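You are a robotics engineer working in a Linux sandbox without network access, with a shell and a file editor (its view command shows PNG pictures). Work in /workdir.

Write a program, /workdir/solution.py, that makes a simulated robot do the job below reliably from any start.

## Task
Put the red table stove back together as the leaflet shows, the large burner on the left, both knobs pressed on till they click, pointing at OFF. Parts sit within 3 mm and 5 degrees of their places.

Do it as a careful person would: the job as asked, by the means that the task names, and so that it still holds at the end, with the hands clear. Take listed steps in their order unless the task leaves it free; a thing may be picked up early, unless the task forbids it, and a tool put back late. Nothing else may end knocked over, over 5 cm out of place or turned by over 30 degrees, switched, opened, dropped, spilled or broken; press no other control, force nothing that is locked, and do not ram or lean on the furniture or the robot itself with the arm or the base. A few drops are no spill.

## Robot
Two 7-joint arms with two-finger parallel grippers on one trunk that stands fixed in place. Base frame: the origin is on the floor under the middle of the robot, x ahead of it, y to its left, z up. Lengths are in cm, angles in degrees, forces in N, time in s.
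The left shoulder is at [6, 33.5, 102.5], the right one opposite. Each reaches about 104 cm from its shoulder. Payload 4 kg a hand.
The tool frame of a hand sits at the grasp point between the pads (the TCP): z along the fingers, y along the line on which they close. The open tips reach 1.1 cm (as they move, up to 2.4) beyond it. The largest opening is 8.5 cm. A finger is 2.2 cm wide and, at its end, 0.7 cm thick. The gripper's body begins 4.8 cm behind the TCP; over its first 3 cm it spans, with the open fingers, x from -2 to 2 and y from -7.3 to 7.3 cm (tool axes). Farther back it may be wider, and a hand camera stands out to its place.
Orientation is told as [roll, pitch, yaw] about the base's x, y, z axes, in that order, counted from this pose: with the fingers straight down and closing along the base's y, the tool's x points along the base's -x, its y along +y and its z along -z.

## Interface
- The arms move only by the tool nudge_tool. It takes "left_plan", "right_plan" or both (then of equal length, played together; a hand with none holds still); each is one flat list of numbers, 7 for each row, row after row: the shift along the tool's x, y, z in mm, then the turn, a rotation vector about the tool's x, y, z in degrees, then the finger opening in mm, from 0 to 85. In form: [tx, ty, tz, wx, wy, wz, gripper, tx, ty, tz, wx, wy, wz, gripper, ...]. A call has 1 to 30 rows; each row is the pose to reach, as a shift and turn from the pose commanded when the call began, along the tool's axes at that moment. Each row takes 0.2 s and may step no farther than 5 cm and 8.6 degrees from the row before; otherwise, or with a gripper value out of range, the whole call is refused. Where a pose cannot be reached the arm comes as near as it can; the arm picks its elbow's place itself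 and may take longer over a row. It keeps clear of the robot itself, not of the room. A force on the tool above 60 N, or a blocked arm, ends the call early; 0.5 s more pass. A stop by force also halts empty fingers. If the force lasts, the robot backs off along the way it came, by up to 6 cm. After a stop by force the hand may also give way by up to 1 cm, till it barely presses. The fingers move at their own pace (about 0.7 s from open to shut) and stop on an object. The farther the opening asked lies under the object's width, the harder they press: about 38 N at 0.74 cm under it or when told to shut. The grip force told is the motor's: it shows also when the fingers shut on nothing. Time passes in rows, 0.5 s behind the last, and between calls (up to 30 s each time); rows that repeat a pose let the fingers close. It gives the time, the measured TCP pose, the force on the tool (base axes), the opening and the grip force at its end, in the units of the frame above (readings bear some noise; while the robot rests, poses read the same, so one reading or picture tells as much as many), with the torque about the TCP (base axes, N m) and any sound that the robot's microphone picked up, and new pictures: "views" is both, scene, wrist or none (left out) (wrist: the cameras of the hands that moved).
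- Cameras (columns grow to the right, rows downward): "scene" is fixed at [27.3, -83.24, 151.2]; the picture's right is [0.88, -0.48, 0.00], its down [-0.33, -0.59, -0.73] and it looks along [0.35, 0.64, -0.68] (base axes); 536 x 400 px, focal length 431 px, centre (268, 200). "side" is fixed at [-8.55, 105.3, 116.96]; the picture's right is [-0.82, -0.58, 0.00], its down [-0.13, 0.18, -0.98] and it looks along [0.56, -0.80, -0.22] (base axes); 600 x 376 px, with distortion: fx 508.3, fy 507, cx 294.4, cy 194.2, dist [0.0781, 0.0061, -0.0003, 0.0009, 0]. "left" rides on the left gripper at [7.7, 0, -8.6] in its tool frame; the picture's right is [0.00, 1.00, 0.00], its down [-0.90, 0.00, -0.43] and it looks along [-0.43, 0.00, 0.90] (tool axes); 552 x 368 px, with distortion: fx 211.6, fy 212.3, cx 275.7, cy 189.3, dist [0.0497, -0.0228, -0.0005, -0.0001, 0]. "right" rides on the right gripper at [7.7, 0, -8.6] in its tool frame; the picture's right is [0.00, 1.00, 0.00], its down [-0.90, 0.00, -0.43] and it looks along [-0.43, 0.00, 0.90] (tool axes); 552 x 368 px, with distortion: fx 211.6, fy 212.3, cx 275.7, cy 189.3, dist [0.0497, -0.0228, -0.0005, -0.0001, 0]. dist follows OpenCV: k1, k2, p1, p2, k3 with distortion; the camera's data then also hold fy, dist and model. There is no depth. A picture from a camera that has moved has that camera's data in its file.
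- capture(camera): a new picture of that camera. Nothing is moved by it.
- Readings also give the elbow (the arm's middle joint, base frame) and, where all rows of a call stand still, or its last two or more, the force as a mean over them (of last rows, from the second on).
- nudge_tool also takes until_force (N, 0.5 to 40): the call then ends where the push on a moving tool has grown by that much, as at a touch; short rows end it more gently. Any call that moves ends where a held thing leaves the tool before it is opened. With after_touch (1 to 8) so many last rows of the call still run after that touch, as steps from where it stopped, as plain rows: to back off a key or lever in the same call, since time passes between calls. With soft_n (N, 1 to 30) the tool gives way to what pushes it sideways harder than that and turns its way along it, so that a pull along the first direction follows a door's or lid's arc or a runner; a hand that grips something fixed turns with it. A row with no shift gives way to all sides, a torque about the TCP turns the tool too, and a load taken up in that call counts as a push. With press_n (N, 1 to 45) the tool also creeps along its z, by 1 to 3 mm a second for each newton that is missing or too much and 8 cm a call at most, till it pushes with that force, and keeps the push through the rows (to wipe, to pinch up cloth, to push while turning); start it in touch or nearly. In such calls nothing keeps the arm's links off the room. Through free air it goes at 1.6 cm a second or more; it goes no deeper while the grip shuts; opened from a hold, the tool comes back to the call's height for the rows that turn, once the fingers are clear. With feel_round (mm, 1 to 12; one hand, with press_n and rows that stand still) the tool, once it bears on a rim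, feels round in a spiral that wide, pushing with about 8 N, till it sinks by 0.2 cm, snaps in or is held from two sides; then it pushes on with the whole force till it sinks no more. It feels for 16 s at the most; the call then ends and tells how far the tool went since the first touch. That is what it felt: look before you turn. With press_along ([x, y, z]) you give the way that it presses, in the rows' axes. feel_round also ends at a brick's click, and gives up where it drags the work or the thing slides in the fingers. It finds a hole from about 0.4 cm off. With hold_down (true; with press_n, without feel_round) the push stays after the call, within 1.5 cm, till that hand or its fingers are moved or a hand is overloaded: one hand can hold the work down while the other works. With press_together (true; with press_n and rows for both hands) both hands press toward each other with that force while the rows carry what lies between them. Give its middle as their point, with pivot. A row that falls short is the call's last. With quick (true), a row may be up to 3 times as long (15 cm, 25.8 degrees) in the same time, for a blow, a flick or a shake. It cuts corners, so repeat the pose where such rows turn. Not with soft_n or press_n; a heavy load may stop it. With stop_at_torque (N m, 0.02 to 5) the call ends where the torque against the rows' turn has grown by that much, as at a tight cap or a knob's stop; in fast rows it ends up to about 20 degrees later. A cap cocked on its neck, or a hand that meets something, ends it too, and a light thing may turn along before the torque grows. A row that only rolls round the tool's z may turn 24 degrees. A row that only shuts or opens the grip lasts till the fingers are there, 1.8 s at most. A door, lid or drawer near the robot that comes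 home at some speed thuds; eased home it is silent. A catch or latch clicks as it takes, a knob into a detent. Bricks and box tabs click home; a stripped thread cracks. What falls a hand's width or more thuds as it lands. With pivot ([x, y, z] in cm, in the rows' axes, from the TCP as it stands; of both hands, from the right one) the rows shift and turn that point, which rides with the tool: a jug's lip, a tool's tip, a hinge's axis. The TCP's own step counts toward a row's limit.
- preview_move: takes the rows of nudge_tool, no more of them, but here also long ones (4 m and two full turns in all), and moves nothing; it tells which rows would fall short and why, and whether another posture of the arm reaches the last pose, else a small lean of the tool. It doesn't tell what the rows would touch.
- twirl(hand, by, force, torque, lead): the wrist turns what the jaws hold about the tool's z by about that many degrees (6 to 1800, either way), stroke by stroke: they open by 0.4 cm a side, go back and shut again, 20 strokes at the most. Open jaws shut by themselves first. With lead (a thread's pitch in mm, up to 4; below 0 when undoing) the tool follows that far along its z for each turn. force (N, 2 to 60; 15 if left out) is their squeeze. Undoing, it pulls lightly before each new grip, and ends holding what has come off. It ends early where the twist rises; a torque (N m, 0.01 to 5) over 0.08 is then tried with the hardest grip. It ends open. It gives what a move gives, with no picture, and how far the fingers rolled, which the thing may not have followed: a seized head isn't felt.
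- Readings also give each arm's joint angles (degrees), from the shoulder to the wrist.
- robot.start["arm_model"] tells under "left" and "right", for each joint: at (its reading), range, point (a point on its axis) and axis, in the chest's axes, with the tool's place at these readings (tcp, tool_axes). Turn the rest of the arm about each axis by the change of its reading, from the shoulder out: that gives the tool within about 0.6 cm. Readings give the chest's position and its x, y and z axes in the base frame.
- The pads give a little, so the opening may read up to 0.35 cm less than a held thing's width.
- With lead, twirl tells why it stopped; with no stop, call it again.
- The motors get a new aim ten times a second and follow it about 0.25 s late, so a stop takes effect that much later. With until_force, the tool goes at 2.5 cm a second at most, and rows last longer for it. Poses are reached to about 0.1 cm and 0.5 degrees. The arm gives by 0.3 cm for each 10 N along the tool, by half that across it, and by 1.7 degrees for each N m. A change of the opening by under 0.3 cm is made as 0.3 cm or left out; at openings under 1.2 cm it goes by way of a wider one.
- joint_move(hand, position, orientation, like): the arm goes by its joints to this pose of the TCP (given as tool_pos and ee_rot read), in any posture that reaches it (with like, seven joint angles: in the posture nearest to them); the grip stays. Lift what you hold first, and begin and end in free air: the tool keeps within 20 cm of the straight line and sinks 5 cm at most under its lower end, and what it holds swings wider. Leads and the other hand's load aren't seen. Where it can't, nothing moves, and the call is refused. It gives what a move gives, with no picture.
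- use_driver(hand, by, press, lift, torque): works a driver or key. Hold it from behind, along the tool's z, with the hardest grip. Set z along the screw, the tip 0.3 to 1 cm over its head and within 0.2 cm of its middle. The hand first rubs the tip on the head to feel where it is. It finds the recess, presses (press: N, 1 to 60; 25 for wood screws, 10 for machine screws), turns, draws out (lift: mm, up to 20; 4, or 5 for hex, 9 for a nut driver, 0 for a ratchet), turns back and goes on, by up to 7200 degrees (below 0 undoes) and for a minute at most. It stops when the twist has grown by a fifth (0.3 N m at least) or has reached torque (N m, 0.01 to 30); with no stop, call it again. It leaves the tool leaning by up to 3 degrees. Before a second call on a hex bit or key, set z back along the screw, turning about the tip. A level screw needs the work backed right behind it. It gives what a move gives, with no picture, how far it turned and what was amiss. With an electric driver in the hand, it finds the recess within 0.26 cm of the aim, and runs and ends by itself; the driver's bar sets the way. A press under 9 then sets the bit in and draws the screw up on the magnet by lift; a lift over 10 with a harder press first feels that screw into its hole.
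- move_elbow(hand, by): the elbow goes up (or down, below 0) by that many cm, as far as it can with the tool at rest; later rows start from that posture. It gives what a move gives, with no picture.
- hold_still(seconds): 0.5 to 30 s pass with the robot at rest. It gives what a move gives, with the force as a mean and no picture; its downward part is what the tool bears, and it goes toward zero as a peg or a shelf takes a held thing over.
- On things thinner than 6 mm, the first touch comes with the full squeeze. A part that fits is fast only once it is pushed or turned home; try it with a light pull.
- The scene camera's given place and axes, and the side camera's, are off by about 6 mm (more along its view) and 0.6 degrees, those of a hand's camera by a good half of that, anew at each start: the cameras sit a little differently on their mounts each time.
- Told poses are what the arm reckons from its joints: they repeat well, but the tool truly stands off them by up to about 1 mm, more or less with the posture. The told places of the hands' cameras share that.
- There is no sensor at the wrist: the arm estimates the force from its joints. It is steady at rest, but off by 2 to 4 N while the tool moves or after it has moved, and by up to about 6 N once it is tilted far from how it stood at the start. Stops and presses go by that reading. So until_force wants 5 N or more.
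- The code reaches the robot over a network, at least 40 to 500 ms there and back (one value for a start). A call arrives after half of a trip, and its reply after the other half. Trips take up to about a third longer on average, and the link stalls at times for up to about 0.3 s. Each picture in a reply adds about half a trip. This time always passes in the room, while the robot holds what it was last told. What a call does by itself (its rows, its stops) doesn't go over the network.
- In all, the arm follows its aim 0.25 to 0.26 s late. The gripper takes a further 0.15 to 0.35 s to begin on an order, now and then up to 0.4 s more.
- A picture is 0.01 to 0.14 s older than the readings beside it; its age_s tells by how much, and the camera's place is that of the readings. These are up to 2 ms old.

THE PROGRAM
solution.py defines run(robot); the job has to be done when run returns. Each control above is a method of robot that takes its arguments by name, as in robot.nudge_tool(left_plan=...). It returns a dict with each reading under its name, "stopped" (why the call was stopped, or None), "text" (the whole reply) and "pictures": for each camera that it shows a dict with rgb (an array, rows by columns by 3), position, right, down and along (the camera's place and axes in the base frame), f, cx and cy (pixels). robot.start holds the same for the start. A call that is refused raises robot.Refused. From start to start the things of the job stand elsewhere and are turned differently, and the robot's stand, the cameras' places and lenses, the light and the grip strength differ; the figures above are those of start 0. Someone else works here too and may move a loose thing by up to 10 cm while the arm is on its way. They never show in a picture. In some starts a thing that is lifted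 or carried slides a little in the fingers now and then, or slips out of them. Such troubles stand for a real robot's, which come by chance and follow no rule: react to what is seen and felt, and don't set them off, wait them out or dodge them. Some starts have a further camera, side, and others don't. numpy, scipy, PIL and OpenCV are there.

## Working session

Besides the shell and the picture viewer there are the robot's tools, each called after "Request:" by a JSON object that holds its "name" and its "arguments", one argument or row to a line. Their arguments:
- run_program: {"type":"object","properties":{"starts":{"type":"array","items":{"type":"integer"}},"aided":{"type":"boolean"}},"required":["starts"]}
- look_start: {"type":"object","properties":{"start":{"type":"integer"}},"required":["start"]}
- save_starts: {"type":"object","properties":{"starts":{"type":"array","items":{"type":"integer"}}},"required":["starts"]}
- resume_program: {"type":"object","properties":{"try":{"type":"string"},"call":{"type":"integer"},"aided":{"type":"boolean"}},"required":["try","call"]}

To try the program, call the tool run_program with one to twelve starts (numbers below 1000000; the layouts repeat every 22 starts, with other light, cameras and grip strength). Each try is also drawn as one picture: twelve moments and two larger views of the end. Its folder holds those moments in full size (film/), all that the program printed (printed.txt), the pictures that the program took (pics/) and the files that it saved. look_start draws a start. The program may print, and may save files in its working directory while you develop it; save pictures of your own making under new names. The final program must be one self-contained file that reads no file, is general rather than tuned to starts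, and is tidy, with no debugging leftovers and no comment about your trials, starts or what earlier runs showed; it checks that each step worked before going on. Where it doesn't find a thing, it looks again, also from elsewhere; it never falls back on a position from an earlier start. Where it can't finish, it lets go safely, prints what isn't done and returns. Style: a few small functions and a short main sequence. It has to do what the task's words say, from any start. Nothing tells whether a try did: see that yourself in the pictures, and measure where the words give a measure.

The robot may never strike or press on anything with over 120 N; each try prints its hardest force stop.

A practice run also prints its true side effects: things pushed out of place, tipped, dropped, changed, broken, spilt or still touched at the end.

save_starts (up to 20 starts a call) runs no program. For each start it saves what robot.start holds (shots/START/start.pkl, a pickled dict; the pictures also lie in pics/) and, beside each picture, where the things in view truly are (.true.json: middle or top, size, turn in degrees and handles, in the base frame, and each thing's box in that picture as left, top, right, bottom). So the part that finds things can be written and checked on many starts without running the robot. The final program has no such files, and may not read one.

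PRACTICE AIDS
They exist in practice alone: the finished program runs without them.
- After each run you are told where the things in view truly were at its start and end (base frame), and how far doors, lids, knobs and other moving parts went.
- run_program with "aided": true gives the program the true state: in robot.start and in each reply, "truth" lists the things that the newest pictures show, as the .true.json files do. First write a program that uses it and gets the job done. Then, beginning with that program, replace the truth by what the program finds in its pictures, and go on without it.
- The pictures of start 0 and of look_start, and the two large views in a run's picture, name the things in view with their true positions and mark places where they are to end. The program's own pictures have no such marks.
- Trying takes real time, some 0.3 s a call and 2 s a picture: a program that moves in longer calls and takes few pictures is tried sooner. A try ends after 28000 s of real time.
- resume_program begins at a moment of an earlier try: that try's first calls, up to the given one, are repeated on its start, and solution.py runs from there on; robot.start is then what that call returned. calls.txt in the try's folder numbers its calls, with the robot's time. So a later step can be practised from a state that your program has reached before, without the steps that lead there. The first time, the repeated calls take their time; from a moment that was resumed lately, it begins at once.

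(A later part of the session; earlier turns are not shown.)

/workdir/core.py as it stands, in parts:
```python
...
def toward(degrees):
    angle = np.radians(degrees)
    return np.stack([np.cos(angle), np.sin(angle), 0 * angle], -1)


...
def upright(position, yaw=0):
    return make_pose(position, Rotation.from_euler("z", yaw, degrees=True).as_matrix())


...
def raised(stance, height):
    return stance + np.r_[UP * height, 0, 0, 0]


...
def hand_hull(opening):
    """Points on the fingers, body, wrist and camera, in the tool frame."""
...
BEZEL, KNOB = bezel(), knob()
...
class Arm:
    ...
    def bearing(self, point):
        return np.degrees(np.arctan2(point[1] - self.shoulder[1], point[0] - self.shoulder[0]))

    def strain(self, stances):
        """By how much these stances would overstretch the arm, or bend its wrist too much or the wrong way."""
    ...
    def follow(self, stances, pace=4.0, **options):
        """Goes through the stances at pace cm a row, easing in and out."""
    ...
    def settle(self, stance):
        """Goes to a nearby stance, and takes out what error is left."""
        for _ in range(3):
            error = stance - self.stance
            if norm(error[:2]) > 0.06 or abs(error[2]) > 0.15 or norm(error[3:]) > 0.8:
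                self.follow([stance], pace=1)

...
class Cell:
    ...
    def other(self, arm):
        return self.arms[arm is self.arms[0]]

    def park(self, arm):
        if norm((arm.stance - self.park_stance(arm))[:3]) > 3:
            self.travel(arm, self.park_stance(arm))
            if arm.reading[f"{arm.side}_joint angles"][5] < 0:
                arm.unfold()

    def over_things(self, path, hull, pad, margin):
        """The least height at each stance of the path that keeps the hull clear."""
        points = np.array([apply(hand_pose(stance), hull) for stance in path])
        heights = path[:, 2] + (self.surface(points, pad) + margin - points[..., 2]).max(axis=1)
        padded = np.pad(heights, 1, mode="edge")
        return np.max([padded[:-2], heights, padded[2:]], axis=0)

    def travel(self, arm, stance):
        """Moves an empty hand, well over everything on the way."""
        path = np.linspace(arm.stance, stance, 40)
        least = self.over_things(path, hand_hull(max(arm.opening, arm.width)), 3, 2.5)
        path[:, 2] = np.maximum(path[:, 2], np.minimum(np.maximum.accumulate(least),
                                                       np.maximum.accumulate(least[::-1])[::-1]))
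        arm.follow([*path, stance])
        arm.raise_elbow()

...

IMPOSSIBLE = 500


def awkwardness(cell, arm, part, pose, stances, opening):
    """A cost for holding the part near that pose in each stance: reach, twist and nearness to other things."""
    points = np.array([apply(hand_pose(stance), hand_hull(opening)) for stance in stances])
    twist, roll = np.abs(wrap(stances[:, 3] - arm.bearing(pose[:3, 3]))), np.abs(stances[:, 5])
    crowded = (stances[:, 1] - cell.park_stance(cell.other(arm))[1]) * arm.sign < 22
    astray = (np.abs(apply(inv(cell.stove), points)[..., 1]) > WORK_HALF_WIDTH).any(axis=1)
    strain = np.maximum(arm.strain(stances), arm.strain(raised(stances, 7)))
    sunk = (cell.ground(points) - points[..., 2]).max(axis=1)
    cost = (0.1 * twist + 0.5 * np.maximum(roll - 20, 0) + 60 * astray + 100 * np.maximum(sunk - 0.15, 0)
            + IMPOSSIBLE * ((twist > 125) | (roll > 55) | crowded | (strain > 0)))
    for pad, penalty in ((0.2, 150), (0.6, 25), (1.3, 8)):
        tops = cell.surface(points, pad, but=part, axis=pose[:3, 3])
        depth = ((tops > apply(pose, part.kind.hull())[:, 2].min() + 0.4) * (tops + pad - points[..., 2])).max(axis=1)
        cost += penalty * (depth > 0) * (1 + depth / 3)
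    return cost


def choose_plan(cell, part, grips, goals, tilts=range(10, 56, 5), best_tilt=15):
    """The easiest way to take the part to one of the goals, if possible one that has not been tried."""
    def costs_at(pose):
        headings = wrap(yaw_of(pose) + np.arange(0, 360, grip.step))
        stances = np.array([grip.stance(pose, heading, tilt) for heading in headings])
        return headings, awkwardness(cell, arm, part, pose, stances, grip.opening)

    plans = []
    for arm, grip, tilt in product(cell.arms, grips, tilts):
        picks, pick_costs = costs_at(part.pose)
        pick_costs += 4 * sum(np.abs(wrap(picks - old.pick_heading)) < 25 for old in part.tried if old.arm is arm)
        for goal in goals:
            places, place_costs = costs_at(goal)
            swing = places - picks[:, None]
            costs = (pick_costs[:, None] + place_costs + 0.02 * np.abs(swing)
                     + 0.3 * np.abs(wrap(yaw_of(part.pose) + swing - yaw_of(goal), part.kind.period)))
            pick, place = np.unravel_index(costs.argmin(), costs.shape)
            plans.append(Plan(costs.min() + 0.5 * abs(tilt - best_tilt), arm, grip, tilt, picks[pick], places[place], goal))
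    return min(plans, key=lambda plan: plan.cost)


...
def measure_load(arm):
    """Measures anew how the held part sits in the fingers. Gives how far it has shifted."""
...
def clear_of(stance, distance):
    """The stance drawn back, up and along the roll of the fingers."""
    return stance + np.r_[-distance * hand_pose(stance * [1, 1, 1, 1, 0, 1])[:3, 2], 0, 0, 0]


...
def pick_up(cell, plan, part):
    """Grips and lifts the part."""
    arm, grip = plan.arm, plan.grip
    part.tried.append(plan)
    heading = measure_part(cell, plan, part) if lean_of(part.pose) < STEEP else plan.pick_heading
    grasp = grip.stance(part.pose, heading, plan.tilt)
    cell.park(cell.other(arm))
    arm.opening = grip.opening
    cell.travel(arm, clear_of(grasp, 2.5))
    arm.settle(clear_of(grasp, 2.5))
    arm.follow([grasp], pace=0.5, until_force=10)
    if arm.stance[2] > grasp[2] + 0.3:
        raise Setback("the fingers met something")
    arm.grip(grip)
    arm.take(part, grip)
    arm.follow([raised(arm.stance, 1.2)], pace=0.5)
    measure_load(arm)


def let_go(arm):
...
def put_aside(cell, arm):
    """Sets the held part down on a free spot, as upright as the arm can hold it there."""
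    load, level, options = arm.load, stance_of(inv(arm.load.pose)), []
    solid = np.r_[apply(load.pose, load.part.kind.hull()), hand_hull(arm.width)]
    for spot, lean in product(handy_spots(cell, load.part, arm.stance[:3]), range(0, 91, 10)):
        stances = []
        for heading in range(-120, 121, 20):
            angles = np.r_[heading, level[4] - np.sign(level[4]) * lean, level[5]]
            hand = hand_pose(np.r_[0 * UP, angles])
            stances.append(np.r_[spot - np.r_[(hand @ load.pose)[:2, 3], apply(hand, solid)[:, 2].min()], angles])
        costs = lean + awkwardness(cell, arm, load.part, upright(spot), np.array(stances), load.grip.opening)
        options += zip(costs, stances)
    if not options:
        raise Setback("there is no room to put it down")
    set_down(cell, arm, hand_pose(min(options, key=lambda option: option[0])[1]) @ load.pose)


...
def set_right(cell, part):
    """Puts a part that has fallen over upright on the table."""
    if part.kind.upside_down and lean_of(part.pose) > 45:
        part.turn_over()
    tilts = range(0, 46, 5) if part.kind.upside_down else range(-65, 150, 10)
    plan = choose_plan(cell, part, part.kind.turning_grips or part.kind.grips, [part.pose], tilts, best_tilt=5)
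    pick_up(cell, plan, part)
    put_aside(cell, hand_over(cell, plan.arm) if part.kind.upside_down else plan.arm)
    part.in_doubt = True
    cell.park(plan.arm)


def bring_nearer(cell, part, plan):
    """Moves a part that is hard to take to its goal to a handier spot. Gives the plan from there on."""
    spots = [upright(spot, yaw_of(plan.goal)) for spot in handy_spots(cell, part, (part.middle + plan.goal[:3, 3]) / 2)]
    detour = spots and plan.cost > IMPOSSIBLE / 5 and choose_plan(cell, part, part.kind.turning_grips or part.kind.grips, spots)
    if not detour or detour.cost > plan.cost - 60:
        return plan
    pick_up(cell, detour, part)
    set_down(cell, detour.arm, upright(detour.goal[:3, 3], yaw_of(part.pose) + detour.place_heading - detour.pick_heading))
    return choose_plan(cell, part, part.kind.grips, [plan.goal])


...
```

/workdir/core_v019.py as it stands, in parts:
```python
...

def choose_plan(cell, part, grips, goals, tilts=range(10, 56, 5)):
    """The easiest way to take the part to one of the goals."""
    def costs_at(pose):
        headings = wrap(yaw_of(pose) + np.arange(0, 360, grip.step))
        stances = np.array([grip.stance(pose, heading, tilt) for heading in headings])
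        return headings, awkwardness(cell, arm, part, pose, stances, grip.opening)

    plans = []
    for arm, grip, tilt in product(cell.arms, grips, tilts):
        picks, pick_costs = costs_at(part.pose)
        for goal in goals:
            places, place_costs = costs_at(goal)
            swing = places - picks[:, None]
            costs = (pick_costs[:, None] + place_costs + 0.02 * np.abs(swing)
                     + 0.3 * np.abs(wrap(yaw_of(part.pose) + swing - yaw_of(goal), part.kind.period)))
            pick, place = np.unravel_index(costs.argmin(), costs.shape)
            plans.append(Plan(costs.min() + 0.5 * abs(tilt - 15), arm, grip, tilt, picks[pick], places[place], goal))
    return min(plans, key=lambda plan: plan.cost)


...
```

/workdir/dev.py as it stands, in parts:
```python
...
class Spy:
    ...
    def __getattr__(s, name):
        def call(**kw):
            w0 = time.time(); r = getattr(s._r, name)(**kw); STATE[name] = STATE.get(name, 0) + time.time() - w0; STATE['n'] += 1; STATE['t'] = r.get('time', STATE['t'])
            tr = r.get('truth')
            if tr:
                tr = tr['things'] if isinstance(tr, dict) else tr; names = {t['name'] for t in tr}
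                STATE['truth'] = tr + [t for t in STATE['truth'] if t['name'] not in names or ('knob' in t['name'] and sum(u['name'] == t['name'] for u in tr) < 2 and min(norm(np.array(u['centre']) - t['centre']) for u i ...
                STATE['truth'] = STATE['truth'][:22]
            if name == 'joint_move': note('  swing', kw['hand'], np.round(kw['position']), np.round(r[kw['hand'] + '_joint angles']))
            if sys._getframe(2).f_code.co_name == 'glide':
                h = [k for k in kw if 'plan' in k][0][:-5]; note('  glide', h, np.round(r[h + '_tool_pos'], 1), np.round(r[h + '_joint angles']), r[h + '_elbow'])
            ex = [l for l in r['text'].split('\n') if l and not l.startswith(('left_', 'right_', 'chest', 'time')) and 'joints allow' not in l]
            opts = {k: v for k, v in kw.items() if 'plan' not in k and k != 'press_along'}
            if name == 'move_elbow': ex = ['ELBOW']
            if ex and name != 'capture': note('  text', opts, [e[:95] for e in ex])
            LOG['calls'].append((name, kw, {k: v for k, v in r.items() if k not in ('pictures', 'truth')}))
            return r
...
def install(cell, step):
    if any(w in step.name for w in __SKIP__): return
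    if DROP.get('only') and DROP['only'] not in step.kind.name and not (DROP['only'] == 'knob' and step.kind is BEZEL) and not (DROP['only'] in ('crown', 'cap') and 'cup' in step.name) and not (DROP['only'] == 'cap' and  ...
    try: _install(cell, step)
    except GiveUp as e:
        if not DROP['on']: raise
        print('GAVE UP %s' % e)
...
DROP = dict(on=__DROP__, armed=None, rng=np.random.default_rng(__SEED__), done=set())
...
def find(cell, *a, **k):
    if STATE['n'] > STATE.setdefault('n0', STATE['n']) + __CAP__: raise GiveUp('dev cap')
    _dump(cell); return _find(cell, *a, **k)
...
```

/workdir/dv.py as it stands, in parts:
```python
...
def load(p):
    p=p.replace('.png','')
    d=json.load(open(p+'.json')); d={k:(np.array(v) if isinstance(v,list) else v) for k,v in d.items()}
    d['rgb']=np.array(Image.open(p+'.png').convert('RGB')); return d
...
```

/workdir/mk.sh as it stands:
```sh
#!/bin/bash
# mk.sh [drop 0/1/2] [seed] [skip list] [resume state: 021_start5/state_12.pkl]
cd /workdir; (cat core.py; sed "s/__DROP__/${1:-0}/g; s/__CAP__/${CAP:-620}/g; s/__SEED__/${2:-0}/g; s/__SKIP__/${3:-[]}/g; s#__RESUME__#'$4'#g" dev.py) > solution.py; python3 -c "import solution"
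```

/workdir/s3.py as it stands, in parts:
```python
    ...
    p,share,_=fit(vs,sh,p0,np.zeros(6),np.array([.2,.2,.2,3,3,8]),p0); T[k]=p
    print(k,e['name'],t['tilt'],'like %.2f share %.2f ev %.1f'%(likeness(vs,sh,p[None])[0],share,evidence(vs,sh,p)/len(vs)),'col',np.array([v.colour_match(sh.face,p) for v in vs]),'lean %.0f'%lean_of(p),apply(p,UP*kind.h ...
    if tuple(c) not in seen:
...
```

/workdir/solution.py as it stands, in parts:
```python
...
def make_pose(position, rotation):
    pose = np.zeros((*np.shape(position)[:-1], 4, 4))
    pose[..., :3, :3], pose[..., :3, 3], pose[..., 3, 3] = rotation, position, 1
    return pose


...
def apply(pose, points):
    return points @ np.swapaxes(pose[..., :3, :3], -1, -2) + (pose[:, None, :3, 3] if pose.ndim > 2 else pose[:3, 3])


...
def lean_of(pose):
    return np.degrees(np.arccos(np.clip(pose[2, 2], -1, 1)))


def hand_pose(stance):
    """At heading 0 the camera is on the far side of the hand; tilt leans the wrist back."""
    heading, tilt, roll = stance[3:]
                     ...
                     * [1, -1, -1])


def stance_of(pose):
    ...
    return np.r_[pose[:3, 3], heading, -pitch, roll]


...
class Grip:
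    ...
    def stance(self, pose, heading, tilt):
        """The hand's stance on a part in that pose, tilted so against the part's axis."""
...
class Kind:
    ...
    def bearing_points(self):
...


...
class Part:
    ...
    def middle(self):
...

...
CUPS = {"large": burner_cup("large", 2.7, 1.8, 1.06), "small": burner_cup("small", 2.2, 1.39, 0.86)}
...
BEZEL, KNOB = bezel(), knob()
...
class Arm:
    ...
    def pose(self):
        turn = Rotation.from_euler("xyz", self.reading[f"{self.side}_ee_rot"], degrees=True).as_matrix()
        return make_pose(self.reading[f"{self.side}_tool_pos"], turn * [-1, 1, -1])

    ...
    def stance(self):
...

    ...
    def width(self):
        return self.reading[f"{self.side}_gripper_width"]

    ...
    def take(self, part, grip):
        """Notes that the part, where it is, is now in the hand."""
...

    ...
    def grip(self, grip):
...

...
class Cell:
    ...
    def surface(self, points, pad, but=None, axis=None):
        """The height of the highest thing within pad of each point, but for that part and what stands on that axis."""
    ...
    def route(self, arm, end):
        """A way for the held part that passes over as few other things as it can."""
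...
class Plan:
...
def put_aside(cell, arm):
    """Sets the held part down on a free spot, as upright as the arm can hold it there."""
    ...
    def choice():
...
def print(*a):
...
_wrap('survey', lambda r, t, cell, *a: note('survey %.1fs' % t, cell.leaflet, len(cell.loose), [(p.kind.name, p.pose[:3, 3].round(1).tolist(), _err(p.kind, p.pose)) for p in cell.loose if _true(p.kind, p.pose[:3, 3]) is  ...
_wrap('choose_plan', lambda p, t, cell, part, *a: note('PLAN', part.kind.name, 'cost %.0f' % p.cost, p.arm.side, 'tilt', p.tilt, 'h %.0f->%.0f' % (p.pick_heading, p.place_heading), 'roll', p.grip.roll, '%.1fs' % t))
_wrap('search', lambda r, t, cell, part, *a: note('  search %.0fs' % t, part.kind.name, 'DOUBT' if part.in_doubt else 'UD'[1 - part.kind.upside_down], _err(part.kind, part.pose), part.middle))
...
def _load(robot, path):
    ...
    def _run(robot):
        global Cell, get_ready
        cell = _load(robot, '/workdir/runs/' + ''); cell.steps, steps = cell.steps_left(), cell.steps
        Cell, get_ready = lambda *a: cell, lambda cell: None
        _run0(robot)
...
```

```bash
cd /workdir; python3 - <<'E'
s=open('core.py').read()
def rep(a,b):
    global s
    assert s.count(a)==1,(s.count(a),a); s=s.replace(a,b)
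rep('''        """Moves an empty hand, well over everything on the way."""
        path = np.linspace(arm.stance, stance, 40)
        least = self.over_things(path, hand_hull(max(arm.opening, arm.width)), 3, 2.5)
        path[:, 2] = np.maximum(path[:, 2], np.minimum(np.maximum.accumulate(least),
                                                       np.maximum.accumulate(least[::-1])[::-1]))
        arm.follow([*path, stance])
''','''        """Moves an empty hand, well over everything on the way, and bowing inward where its reach is short."""
        paths = []
        for bow in (0, 6, 12, 18):
            path = np.linspace(arm.stance, stance, 40)
            path[:, :3] -= np.outer(bow * np.sin(np.linspace(0, np.pi, 40)), toward(arm.bearing(stance)))
            least = self.over_things(path, hand_hull(max(arm.opening, arm.width)), 3, 2.5)
            least = np.minimum(np.maximum.accumulate(least), np.maximum.accumulate(least[::-1])[::-1])
            path[:, 2] = np.maximum(path[:, 2], least)
            paths.append((bow + 10 * np.maximum(arm.strain(path) - 1.5, 0).sum(), path))
            if paths[0][0] == 0:
                break
        arm.follow([*min(paths, key=lambda option: option[0])[1], stance])
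''')
rep('''IMPOSSIBLE = 500
''','''AWKWARD, IMPOSSIBLE = 100, 5000
''')
rep('''    cost = (0.1 * twist + 0.5 * np.maximum(roll - 20, 0) + 60 * astray + 100 * np.maximum(sunk - 0.15, 0)
            + IMPOSSIBLE * ((twist > 125) | (roll > 55) | crowded | (strain > 0)))
''','''    contorted = (twist > 125) | (roll > 55) | (stances[:, 4] < -31) | (stances[:, 4] > 63)
    cost = (0.1 * twist + 0.5 * np.maximum(roll - 20, 0) + 60 * astray + 100 * np.maximum(sunk - 0.15, 0)
            + IMPOSSIBLE * (contorted | crowded | (strain > 0)))
''')
rep("pick_costs += 4 * sum(","pick_costs += 7 * sum(")
rep("plan.cost > IMPOSSIBLE / 5 and","plan.cost > AWKWARD and")
rep('''    arm.follow([raised(arm.stance, 1.2)], pace=0.5)
    measure_load(arm)
''','''    arm.follow([raised(arm.stance, 1.2)], pace=0.5)
    if -50 < plan.tilt < 70:
        measure_load(arm)
''')
rep("range(0, 91, 10)):","range(0, 121, 8)):")
rep('''    tilts = range(0, 46, 5) if part.kind.upside_down else range(-65, 150, 10)
    plan = choose_plan(cell, part, part.kind.turning_grips or part.kind.grips, [part.pose], tilts, best_tilt=5)
''','''    tilts = range(5, 46, 5) if part.kind.upside_down else range(-115, 150, 8)
    plan = choose_plan(cell, part, part.kind.turning_grips or part.kind.grips, [part.pose], tilts)
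''')
rep("def choose_plan(cell, part, grips, goals, tilts=range(10, 56, 5), best_tilt=15):","def choose_plan(cell, part, grips, goals, tilts=range(10, 56, 5)):")
rep("0.5 * abs(tilt - best_tilt)","0.5 * abs(tilt - 15)")
open('core.py','w').write(s)
d=open('dev.py').read()
d=d.replace("if sys._getframe(2).f_code.co_name == 'glide':","if name == 'nudge_tool' and sys._getframe(2).f_code.co_name == 'glide':")
d=d.replace(" and not (DROP['only'] == 'knob' and step.kind is BEZEL)","")
open('dev.py','w').write(d)
E
grep -n "def exchange" -A18 core.py; grep -n "tilt" p1.py | head
```

```text
1196:def exchange(giver, taker):
1197-    """The hands meet, fingers crossed, and the part changes hands."""
1198-    part, outward = giver.load.part, toward(90 * taker.sign)
1199-    grip = part.kind.other_side.grips[0]
1200-    offer = sideways(giver, 125, MEETING) @ hand_pose(stance_for(giver.load, np.eye(4), 0))
1201-    grasp = sideways(taker, 35, MEETING - (part.kind.height + 0.3) * outward) @ hand_pose(grip.stance(np.eye(4), 0, 10))
1202-    taker.opening = grip.opening
1203-    taker.glide(upright(12 * outward) @ grasp)
1204-    giver.glide(upright(-12 * outward) @ offer)
1205-    giver.settle(stance_of(offer))
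1206-    taker.settle(stance_of(upright(3.5 * outward) @ grasp))
1207-    if taker.follow([stance_of(grasp)], pace=0.5, until_force=12):
1208-        raise Setback("the hands did not meet as they should")
1209-    taker.grip(grip)
1210-    giver.unload()
1211-    part.turn_over()
1212-    taker.take(part, grip)
1213-
1214-
31:            s+='(%s%d:%.0f)'%(d.arm.side[0],d.tilt,d.cost); part.pose=upright(d.goal[:3,3],yaw_of(part.pose)+d.place_heading-d.pick_heading)
32:        out.append(s+'%s%d:%.0f'%(p.arm.side[0],p.tilt,p.cost)); cell.loose.remove(part); cell.placed[step]=Part(step.kind,goal)
```

```bash
cd /workdir; CAP=560 ./mk.sh 9 1; ls runs/024_start317 | grep state | tr '\n' ' '; cat > q3.py <<'E'
import sys,numpy as np,solution as S
from solution import *
S.note=lambda *a:None
class R: start=None
rng=np.random.default_rng(1)
cell=S._load(R,'/workdir/runs/'+sys.argv[1])
kind={'knob':KNOB,'cup':CUPS['large']}[sys.argv[2]]
part=[p for p in cell.loose if p.kind is kind][0]
class Done(Exception): pass
def sd(cell,arm,pose):
    st=stance_of(pose@inv(arm.load.pose)); path=cell.route(arm,st)
    print('   down',st,'lean %.0f'%lean_of(pose),'strain end %.1f path %.1f'%(arm.strain(st),arm.strain(raised(path,2)).max()))
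S.set_down=sd
for i in range(int(sys.argv[3])):
    lean=rng.choice([90,128]) if kind is KNOB else rng.choice([68,90])
    gap=rng.uniform(3,9)
    loc=np.array([-11.5-gap,rng.uniform(-20,20),0]) if rng.random()<.5 else np.array([rng.uniform(-11,5),rng.choice([-1,1])*(20.5+gap),0])
    Rm=(Rotation.from_rotvec(lean*toward(rng.uniform(0,360)),degrees=True)*Rotation.from_euler('z',rng.uniform(0,360),degrees=True)).as_matrix()
    pose=make_pose(apply(cell.stove,loc),Rm); pose[2,3]+=74-apply(pose,kind.bearing_points())[:,2].min(); part.pose=pose
    if cell.surface(part.middle[None],kind.radius,but=part)[0]>74.5: continue
    plan=choose_plan(cell,part,kind.turning_grips or kind.grips,[pose],range(-115,150,8))
    g=plan.grip.stance(pose,plan.pick_heading,plan.tilt); arm=plan.arm
    print(lean,loc,'cost %.0f'%plan.cost,arm.side,plan.tilt,g)
    hp=hand_pose(g); arm.reading=dict(arm.reading); arm.reading[arm.side+'_tool_pos']=hp[:3,3]; arm.reading[arm.side+'_ee_rot']=Rotation.from_matrix(hp[:3,:3]*[-1,1,-1]).as_euler('xyz',degrees=True); arm.reading[arm.side+'_gripper_width']=plan.grip.width
    arm.take(part,plan.grip); put_aside(cell,arm); arm.load=None
E
python3 q3.py 024_start317/state_356.pkl knob 14
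```

```text
state_101.pkl state_122.pkl state_146.pkl state_167.pkl state_188.pkl state_213.pkl state_235.pkl state_264.pkl state_289.pkl state_30.pkl state_313.pkl state_326.pkl state_356.pkl state_381.pkl state_71.pkl Traceback (most recent call last):
  File "/workdir/q3.py", line 23, in <module>
    print(lean,loc,'cost %.0f'%plan.cost,arm.side,plan.tilt,g)
    ~~~~~^^^^^^^^^^^^^^^^^^^^^^^^^^^^^^^^^^^^^^^^^^^^^^^^^^^^^
  File "/workdir/solution.py", line 1519, in print
    if 'test drop' not in a[0]: _print('[%d]' % STATE['n'], *a)
       ^^^^^^^^^^^^^^^^^^^^^^^
TypeError: argument of type 'numpy.int64' is not iterable
```

```bash
cd /workdir; sed -i 's/^S.note=lambda \*a:None/S.note=lambda *a:None; print=S._print/' q3.py; python3 q3.py 024_start317/state_356.pkl knob 16
```

```text
90 [-20.2   17.95   0.  ] cost 34 right 77 [ 54.4    3.35  77.24  22.26 -13.    -4.86]
   down [ 54.14   3.4   76.09 -20.    61.    -0.  ] lean 16 strain end 0.0 path 0.0
128 [-19.47   1.98   0.  ] cost 81 left 125 [ 54.34 -13.55  77.38 -83.99  -3.17   4.99]
   down [54.45 -9.38 76.49 20.   61.    0.  ] lean 64 strain end 0.0 path 2.8
128 [-6.15 25.48  0.  ] cost 612 left 125 [67.94 10.88 77.37 70.18 -3.11  3.93]
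   down [ 55.16  12.92  76.54 -80.    61.     0.  ] lean 64 strain end 0.0 path 12.6
90 [-15.72  10.01   0.  ] cost 43 right 93 [ 58.46  -4.5   77.2   10.95   3.   -16.28]
   down [ 54.47  -5.3   76.12 -40.    61.    -0.  ] lean 32 strain end 0.0 path 0.0
90 [  0.6  -29.38   0.  ] cost 43 right 93 [ 74.87 -44.    77.26   9.68   3.   -11.85]
   down [ 54.54 -48.79  76.12  40.    61.    -0.  ] lean 32 strain end 0.0 path 1.1
128 [ -9.15 -29.32   0.  ] cost 83 right -107 [ 63.81 -44.48  77.29   8.94  21.    -0.85]
   down [ 55.66 -48.13  77.22 -20.   -27.     0.  ] lean 80 strain end 0.0 path 0.0
128 [-20.     1.14   0.  ] cost 80 right 117 [ 54.22 -13.27  77.31  70.99 -11.21   5.58]
   down [ 55.2  -13.04  76.48  80.    61.    -0.  ] lean 56 strain end 0.0 path 0.0
128 [-19.02  12.79   0.  ] cost 86 left -115 [ 54.23  -1.78  77.3  -28.57  13.23  -5.8 ]
   down [  55.32   -3.28   77.17 -100.    -27.     -0.  ] lean 88 strain end 0.0 path 0.0
128 [ -7.94 -24.65   0.  ] cost 146 right -99 [ 65.28 -40.67  77.12  45.86  29.7   10.07]
   down [ 55.68 -39.04  77.17  -0.   -27.     0.  ] lean 72 strain end 0.0 path 0.0
90 [-19.76  -9.04   0.  ] cost 41 right -35 [ 54.2  -26.83  76.35  92.55  55.    -4.91]
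   down [ 55.34 -23.78  77.04 100.   -27.    -0.  ] lean 8 strain end 0.0 path 0.0
90 [-19.51 -11.39   0.  ] cost 39 left -59 [ 52.58 -24.94  76.81 -39.84  31.     0.34]
   down [ 54.15 -20.    77.56 -40.     5.     0.  ] lean 64 strain end 0.0 path 0.0
128 [-20.28  -0.71   0.  ] cost 87 right -107 [ 53.1  -16.61  77.28  55.13  21.1    3.87]
   down [ 55.33 -14.8   77.16 100.   -27.     0.  ] lean 80 strain end 0.0 path 0.0
128 [ 3.71 23.65  0.  ] cost 916 left -115 [ 76.72   9.74  76.67 -26.64  37.62 -46.1 ]
   down [ 55.58  11.96  77.11  -0.   -27.    -0.  ] lean 88 strain end 0.0 path 0.0
128 [-15.49  -7.33   0.  ] cost 86 left -107 [ 57.45 -22.13  77.26 -18.29  21.09   3.62]
   down [ 55.4  -18.02  77.26  60.   -19.     0.  ] lean 88 strain end 0.0 path 0.0
```

```bash
cd /workdir; python3 - <<'E'
s=open('core.py').read()
def rep(a,b):
    global s
    assert s.count(a)==1,(s.count(a),a); s=s.replace(a,b)
rep('''            + IMPOSSIBLE * (contorted | crowded | (strain > 0)))
''','''            + 100 * strain + IMPOSSIBLE * (contorted | crowded | (strain > 0)))
''')
rep('''        costs = lean + awkwardness(cell, arm, load.part, upright(spot), np.array(stances), load.grip.opening)
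''','''        costs = (lean + 10 * arm.strain(np.linspace(arm.stance, stances, 8)).max(axis=0)
                 + awkwardness(cell, arm, load.part, upright(spot), np.array(stances), load.grip.opening))
''')
rep('''    cell.park(cell.other(arm))
    arm.opening = grip.opening
    cell.travel(arm, clear_of(grasp, 2.5))
    arm.settle(clear_of(grasp, 2.5))
''','''    approach = clear_of(grasp, 2.5 if plan.cost < AWKWARD else 7)
    cell.park(cell.other(arm))
    arm.opening = grip.opening
    cell.travel(arm, approach)
    arm.settle(approach)
''')
open('core.py','w').write(s)
d=open('dev.py').read()
d=d.replace("+ __CAP__: raise","+ (330 if DROP['on'] else __CAP__): raise")
open('dev.py','w').write(d)
E
CAP=560 ./mk.sh 9 1; python3 q3.py 024_start317/state_356.pkl knob 6; python3 q3.py 024_start317/state_101.pkl cup 12; cat p1.py | head -40
```

```text
90 [-20.2   17.95   0.  ] cost 34 right 77 [ 54.4    3.35  77.24  22.26 -13.    -4.86]
   down [ 54.13   6.4   76.09 -20.    61.    -0.  ] lean 16 strain end 0.0 path 0.0
128 [-19.47   1.98   0.  ] cost 81 left 125 [ 54.34 -13.55  77.38 -83.99  -3.17   4.99]
   down [54.62 -9.67 76.49 40.   61.    0.  ] lean 64 strain end 0.0 path 0.0
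128 [-6.15 25.48  0.  ] cost 612 left 125 [67.94 10.88 77.37 70.18 -3.11  3.93]
   down [54.58 14.33 76.54 40.   61.    0.  ] lean 64 strain end 0.0 path 0.0
90 [-15.72  10.01   0.  ] cost 43 right 93 [ 58.46  -4.5   77.2   10.95   3.   -16.28]
   down [ 54.47  -5.3   76.12 -40.    61.    -0.  ] lean 32 strain end 0.0 path 0.0
90 [  0.6  -29.38   0.  ] cost 43 right 93 [ 74.87 -44.    77.26   9.68   3.   -11.85]
   down [ 54.85 -49.05  76.12  60.    61.    -0.  ] lean 32 strain end 0.0 path 0.0
128 [ -9.15 -29.32   0.  ] cost 83 right -107 [ 63.81 -44.48  77.29   8.94  21.    -0.85]
   down [ 55.66 -48.13  77.22 -20.   -27.     0.  ] lean 80 strain end 0.0 path 0.0
68 [-20.2   17.95   0.  ] cost 44 left 45 [ 56.41   4.27  77.89  14.55 -21.75 -18.36]
   down [54.83 11.53 77.56 40.   45.    0.  ] lean 0 strain end 0.0 path 0.0
import core, json, glob, time, numpy as np
from core import *
class R: start={}
kinds=list(dict.fromkeys(s.kind for s in leaflet_steps()))
def layout(i):
    T={}
    for f in glob.glob(f'shots/{i}/pics/*.true.json'):
        d=json.load(open(f))
        for t in (d['things'] if isinstance(d,dict) else d):
            if 'centre' in t: T[t['name']+str(t['centre'])]=t
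    return list(T.values())
if __name__=='__main__':
  for i in range(22):
    T=layout(i); cell=Cell(R,leaflet_steps()); S=[t for t in T if 'table stove' in t['name']]
    if not S: continue
    S=S[0]['centre']; cell.stove=upright([*S[:2],80])
    cell.leaflet=(14.5,-21,21)
    for t in T:
        for k in kinds:
            if k.name in t['name'] and not(k is KNOB and 'bezel' in t['name']): cell.loose.append(Part(k,upright([*t['centre'][:2],74],t['yaw']+{90:45,360:90}.get(k.period,0))))
    out=[];t0=time.time(); n=len(cell.loose)
    for step in leaflet_steps():
        goal=cell.stove@upright(step.spot+step.kind.level*UP,step.yaw); parts=[p for p in cell.loose if p.kind is step.kind]
        if not parts: out.append('-'); continue
        part=max(parts,key=lambda p:p.pose[1,3]*step.spot[1]); s=''
        for it in range(3):
            p=choose_plan(cell,part,step.kind.grips,[goal])
            if p.cost<100: break
            d=choose_plan(cell,part,step.kind.turning_grips or step.kind.grips,[upright(s_,yaw_of(goal)) for s_ in handy_spots(cell,part,(part.middle+goal[:3,3])/2)])
            if d.cost>p.cost-60: break
            s+='(%s%d:%.0f)'%(d.arm.side[0],d.tilt,d.cost); part.pose=upright(d.goal[:3,3],yaw_of(part.pose)+d.place_heading-d.pick_heading)
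        out.append(s+'%s%d:%.0f'%(p.arm.side[0],p.tilt,p.cost)); cell.loose.remove(part); cell.placed[step]=Part(step.kind,goal)
    print(i,n,'%.0fs'%(time.time()-t0),' '.join(out),flush=True)
```

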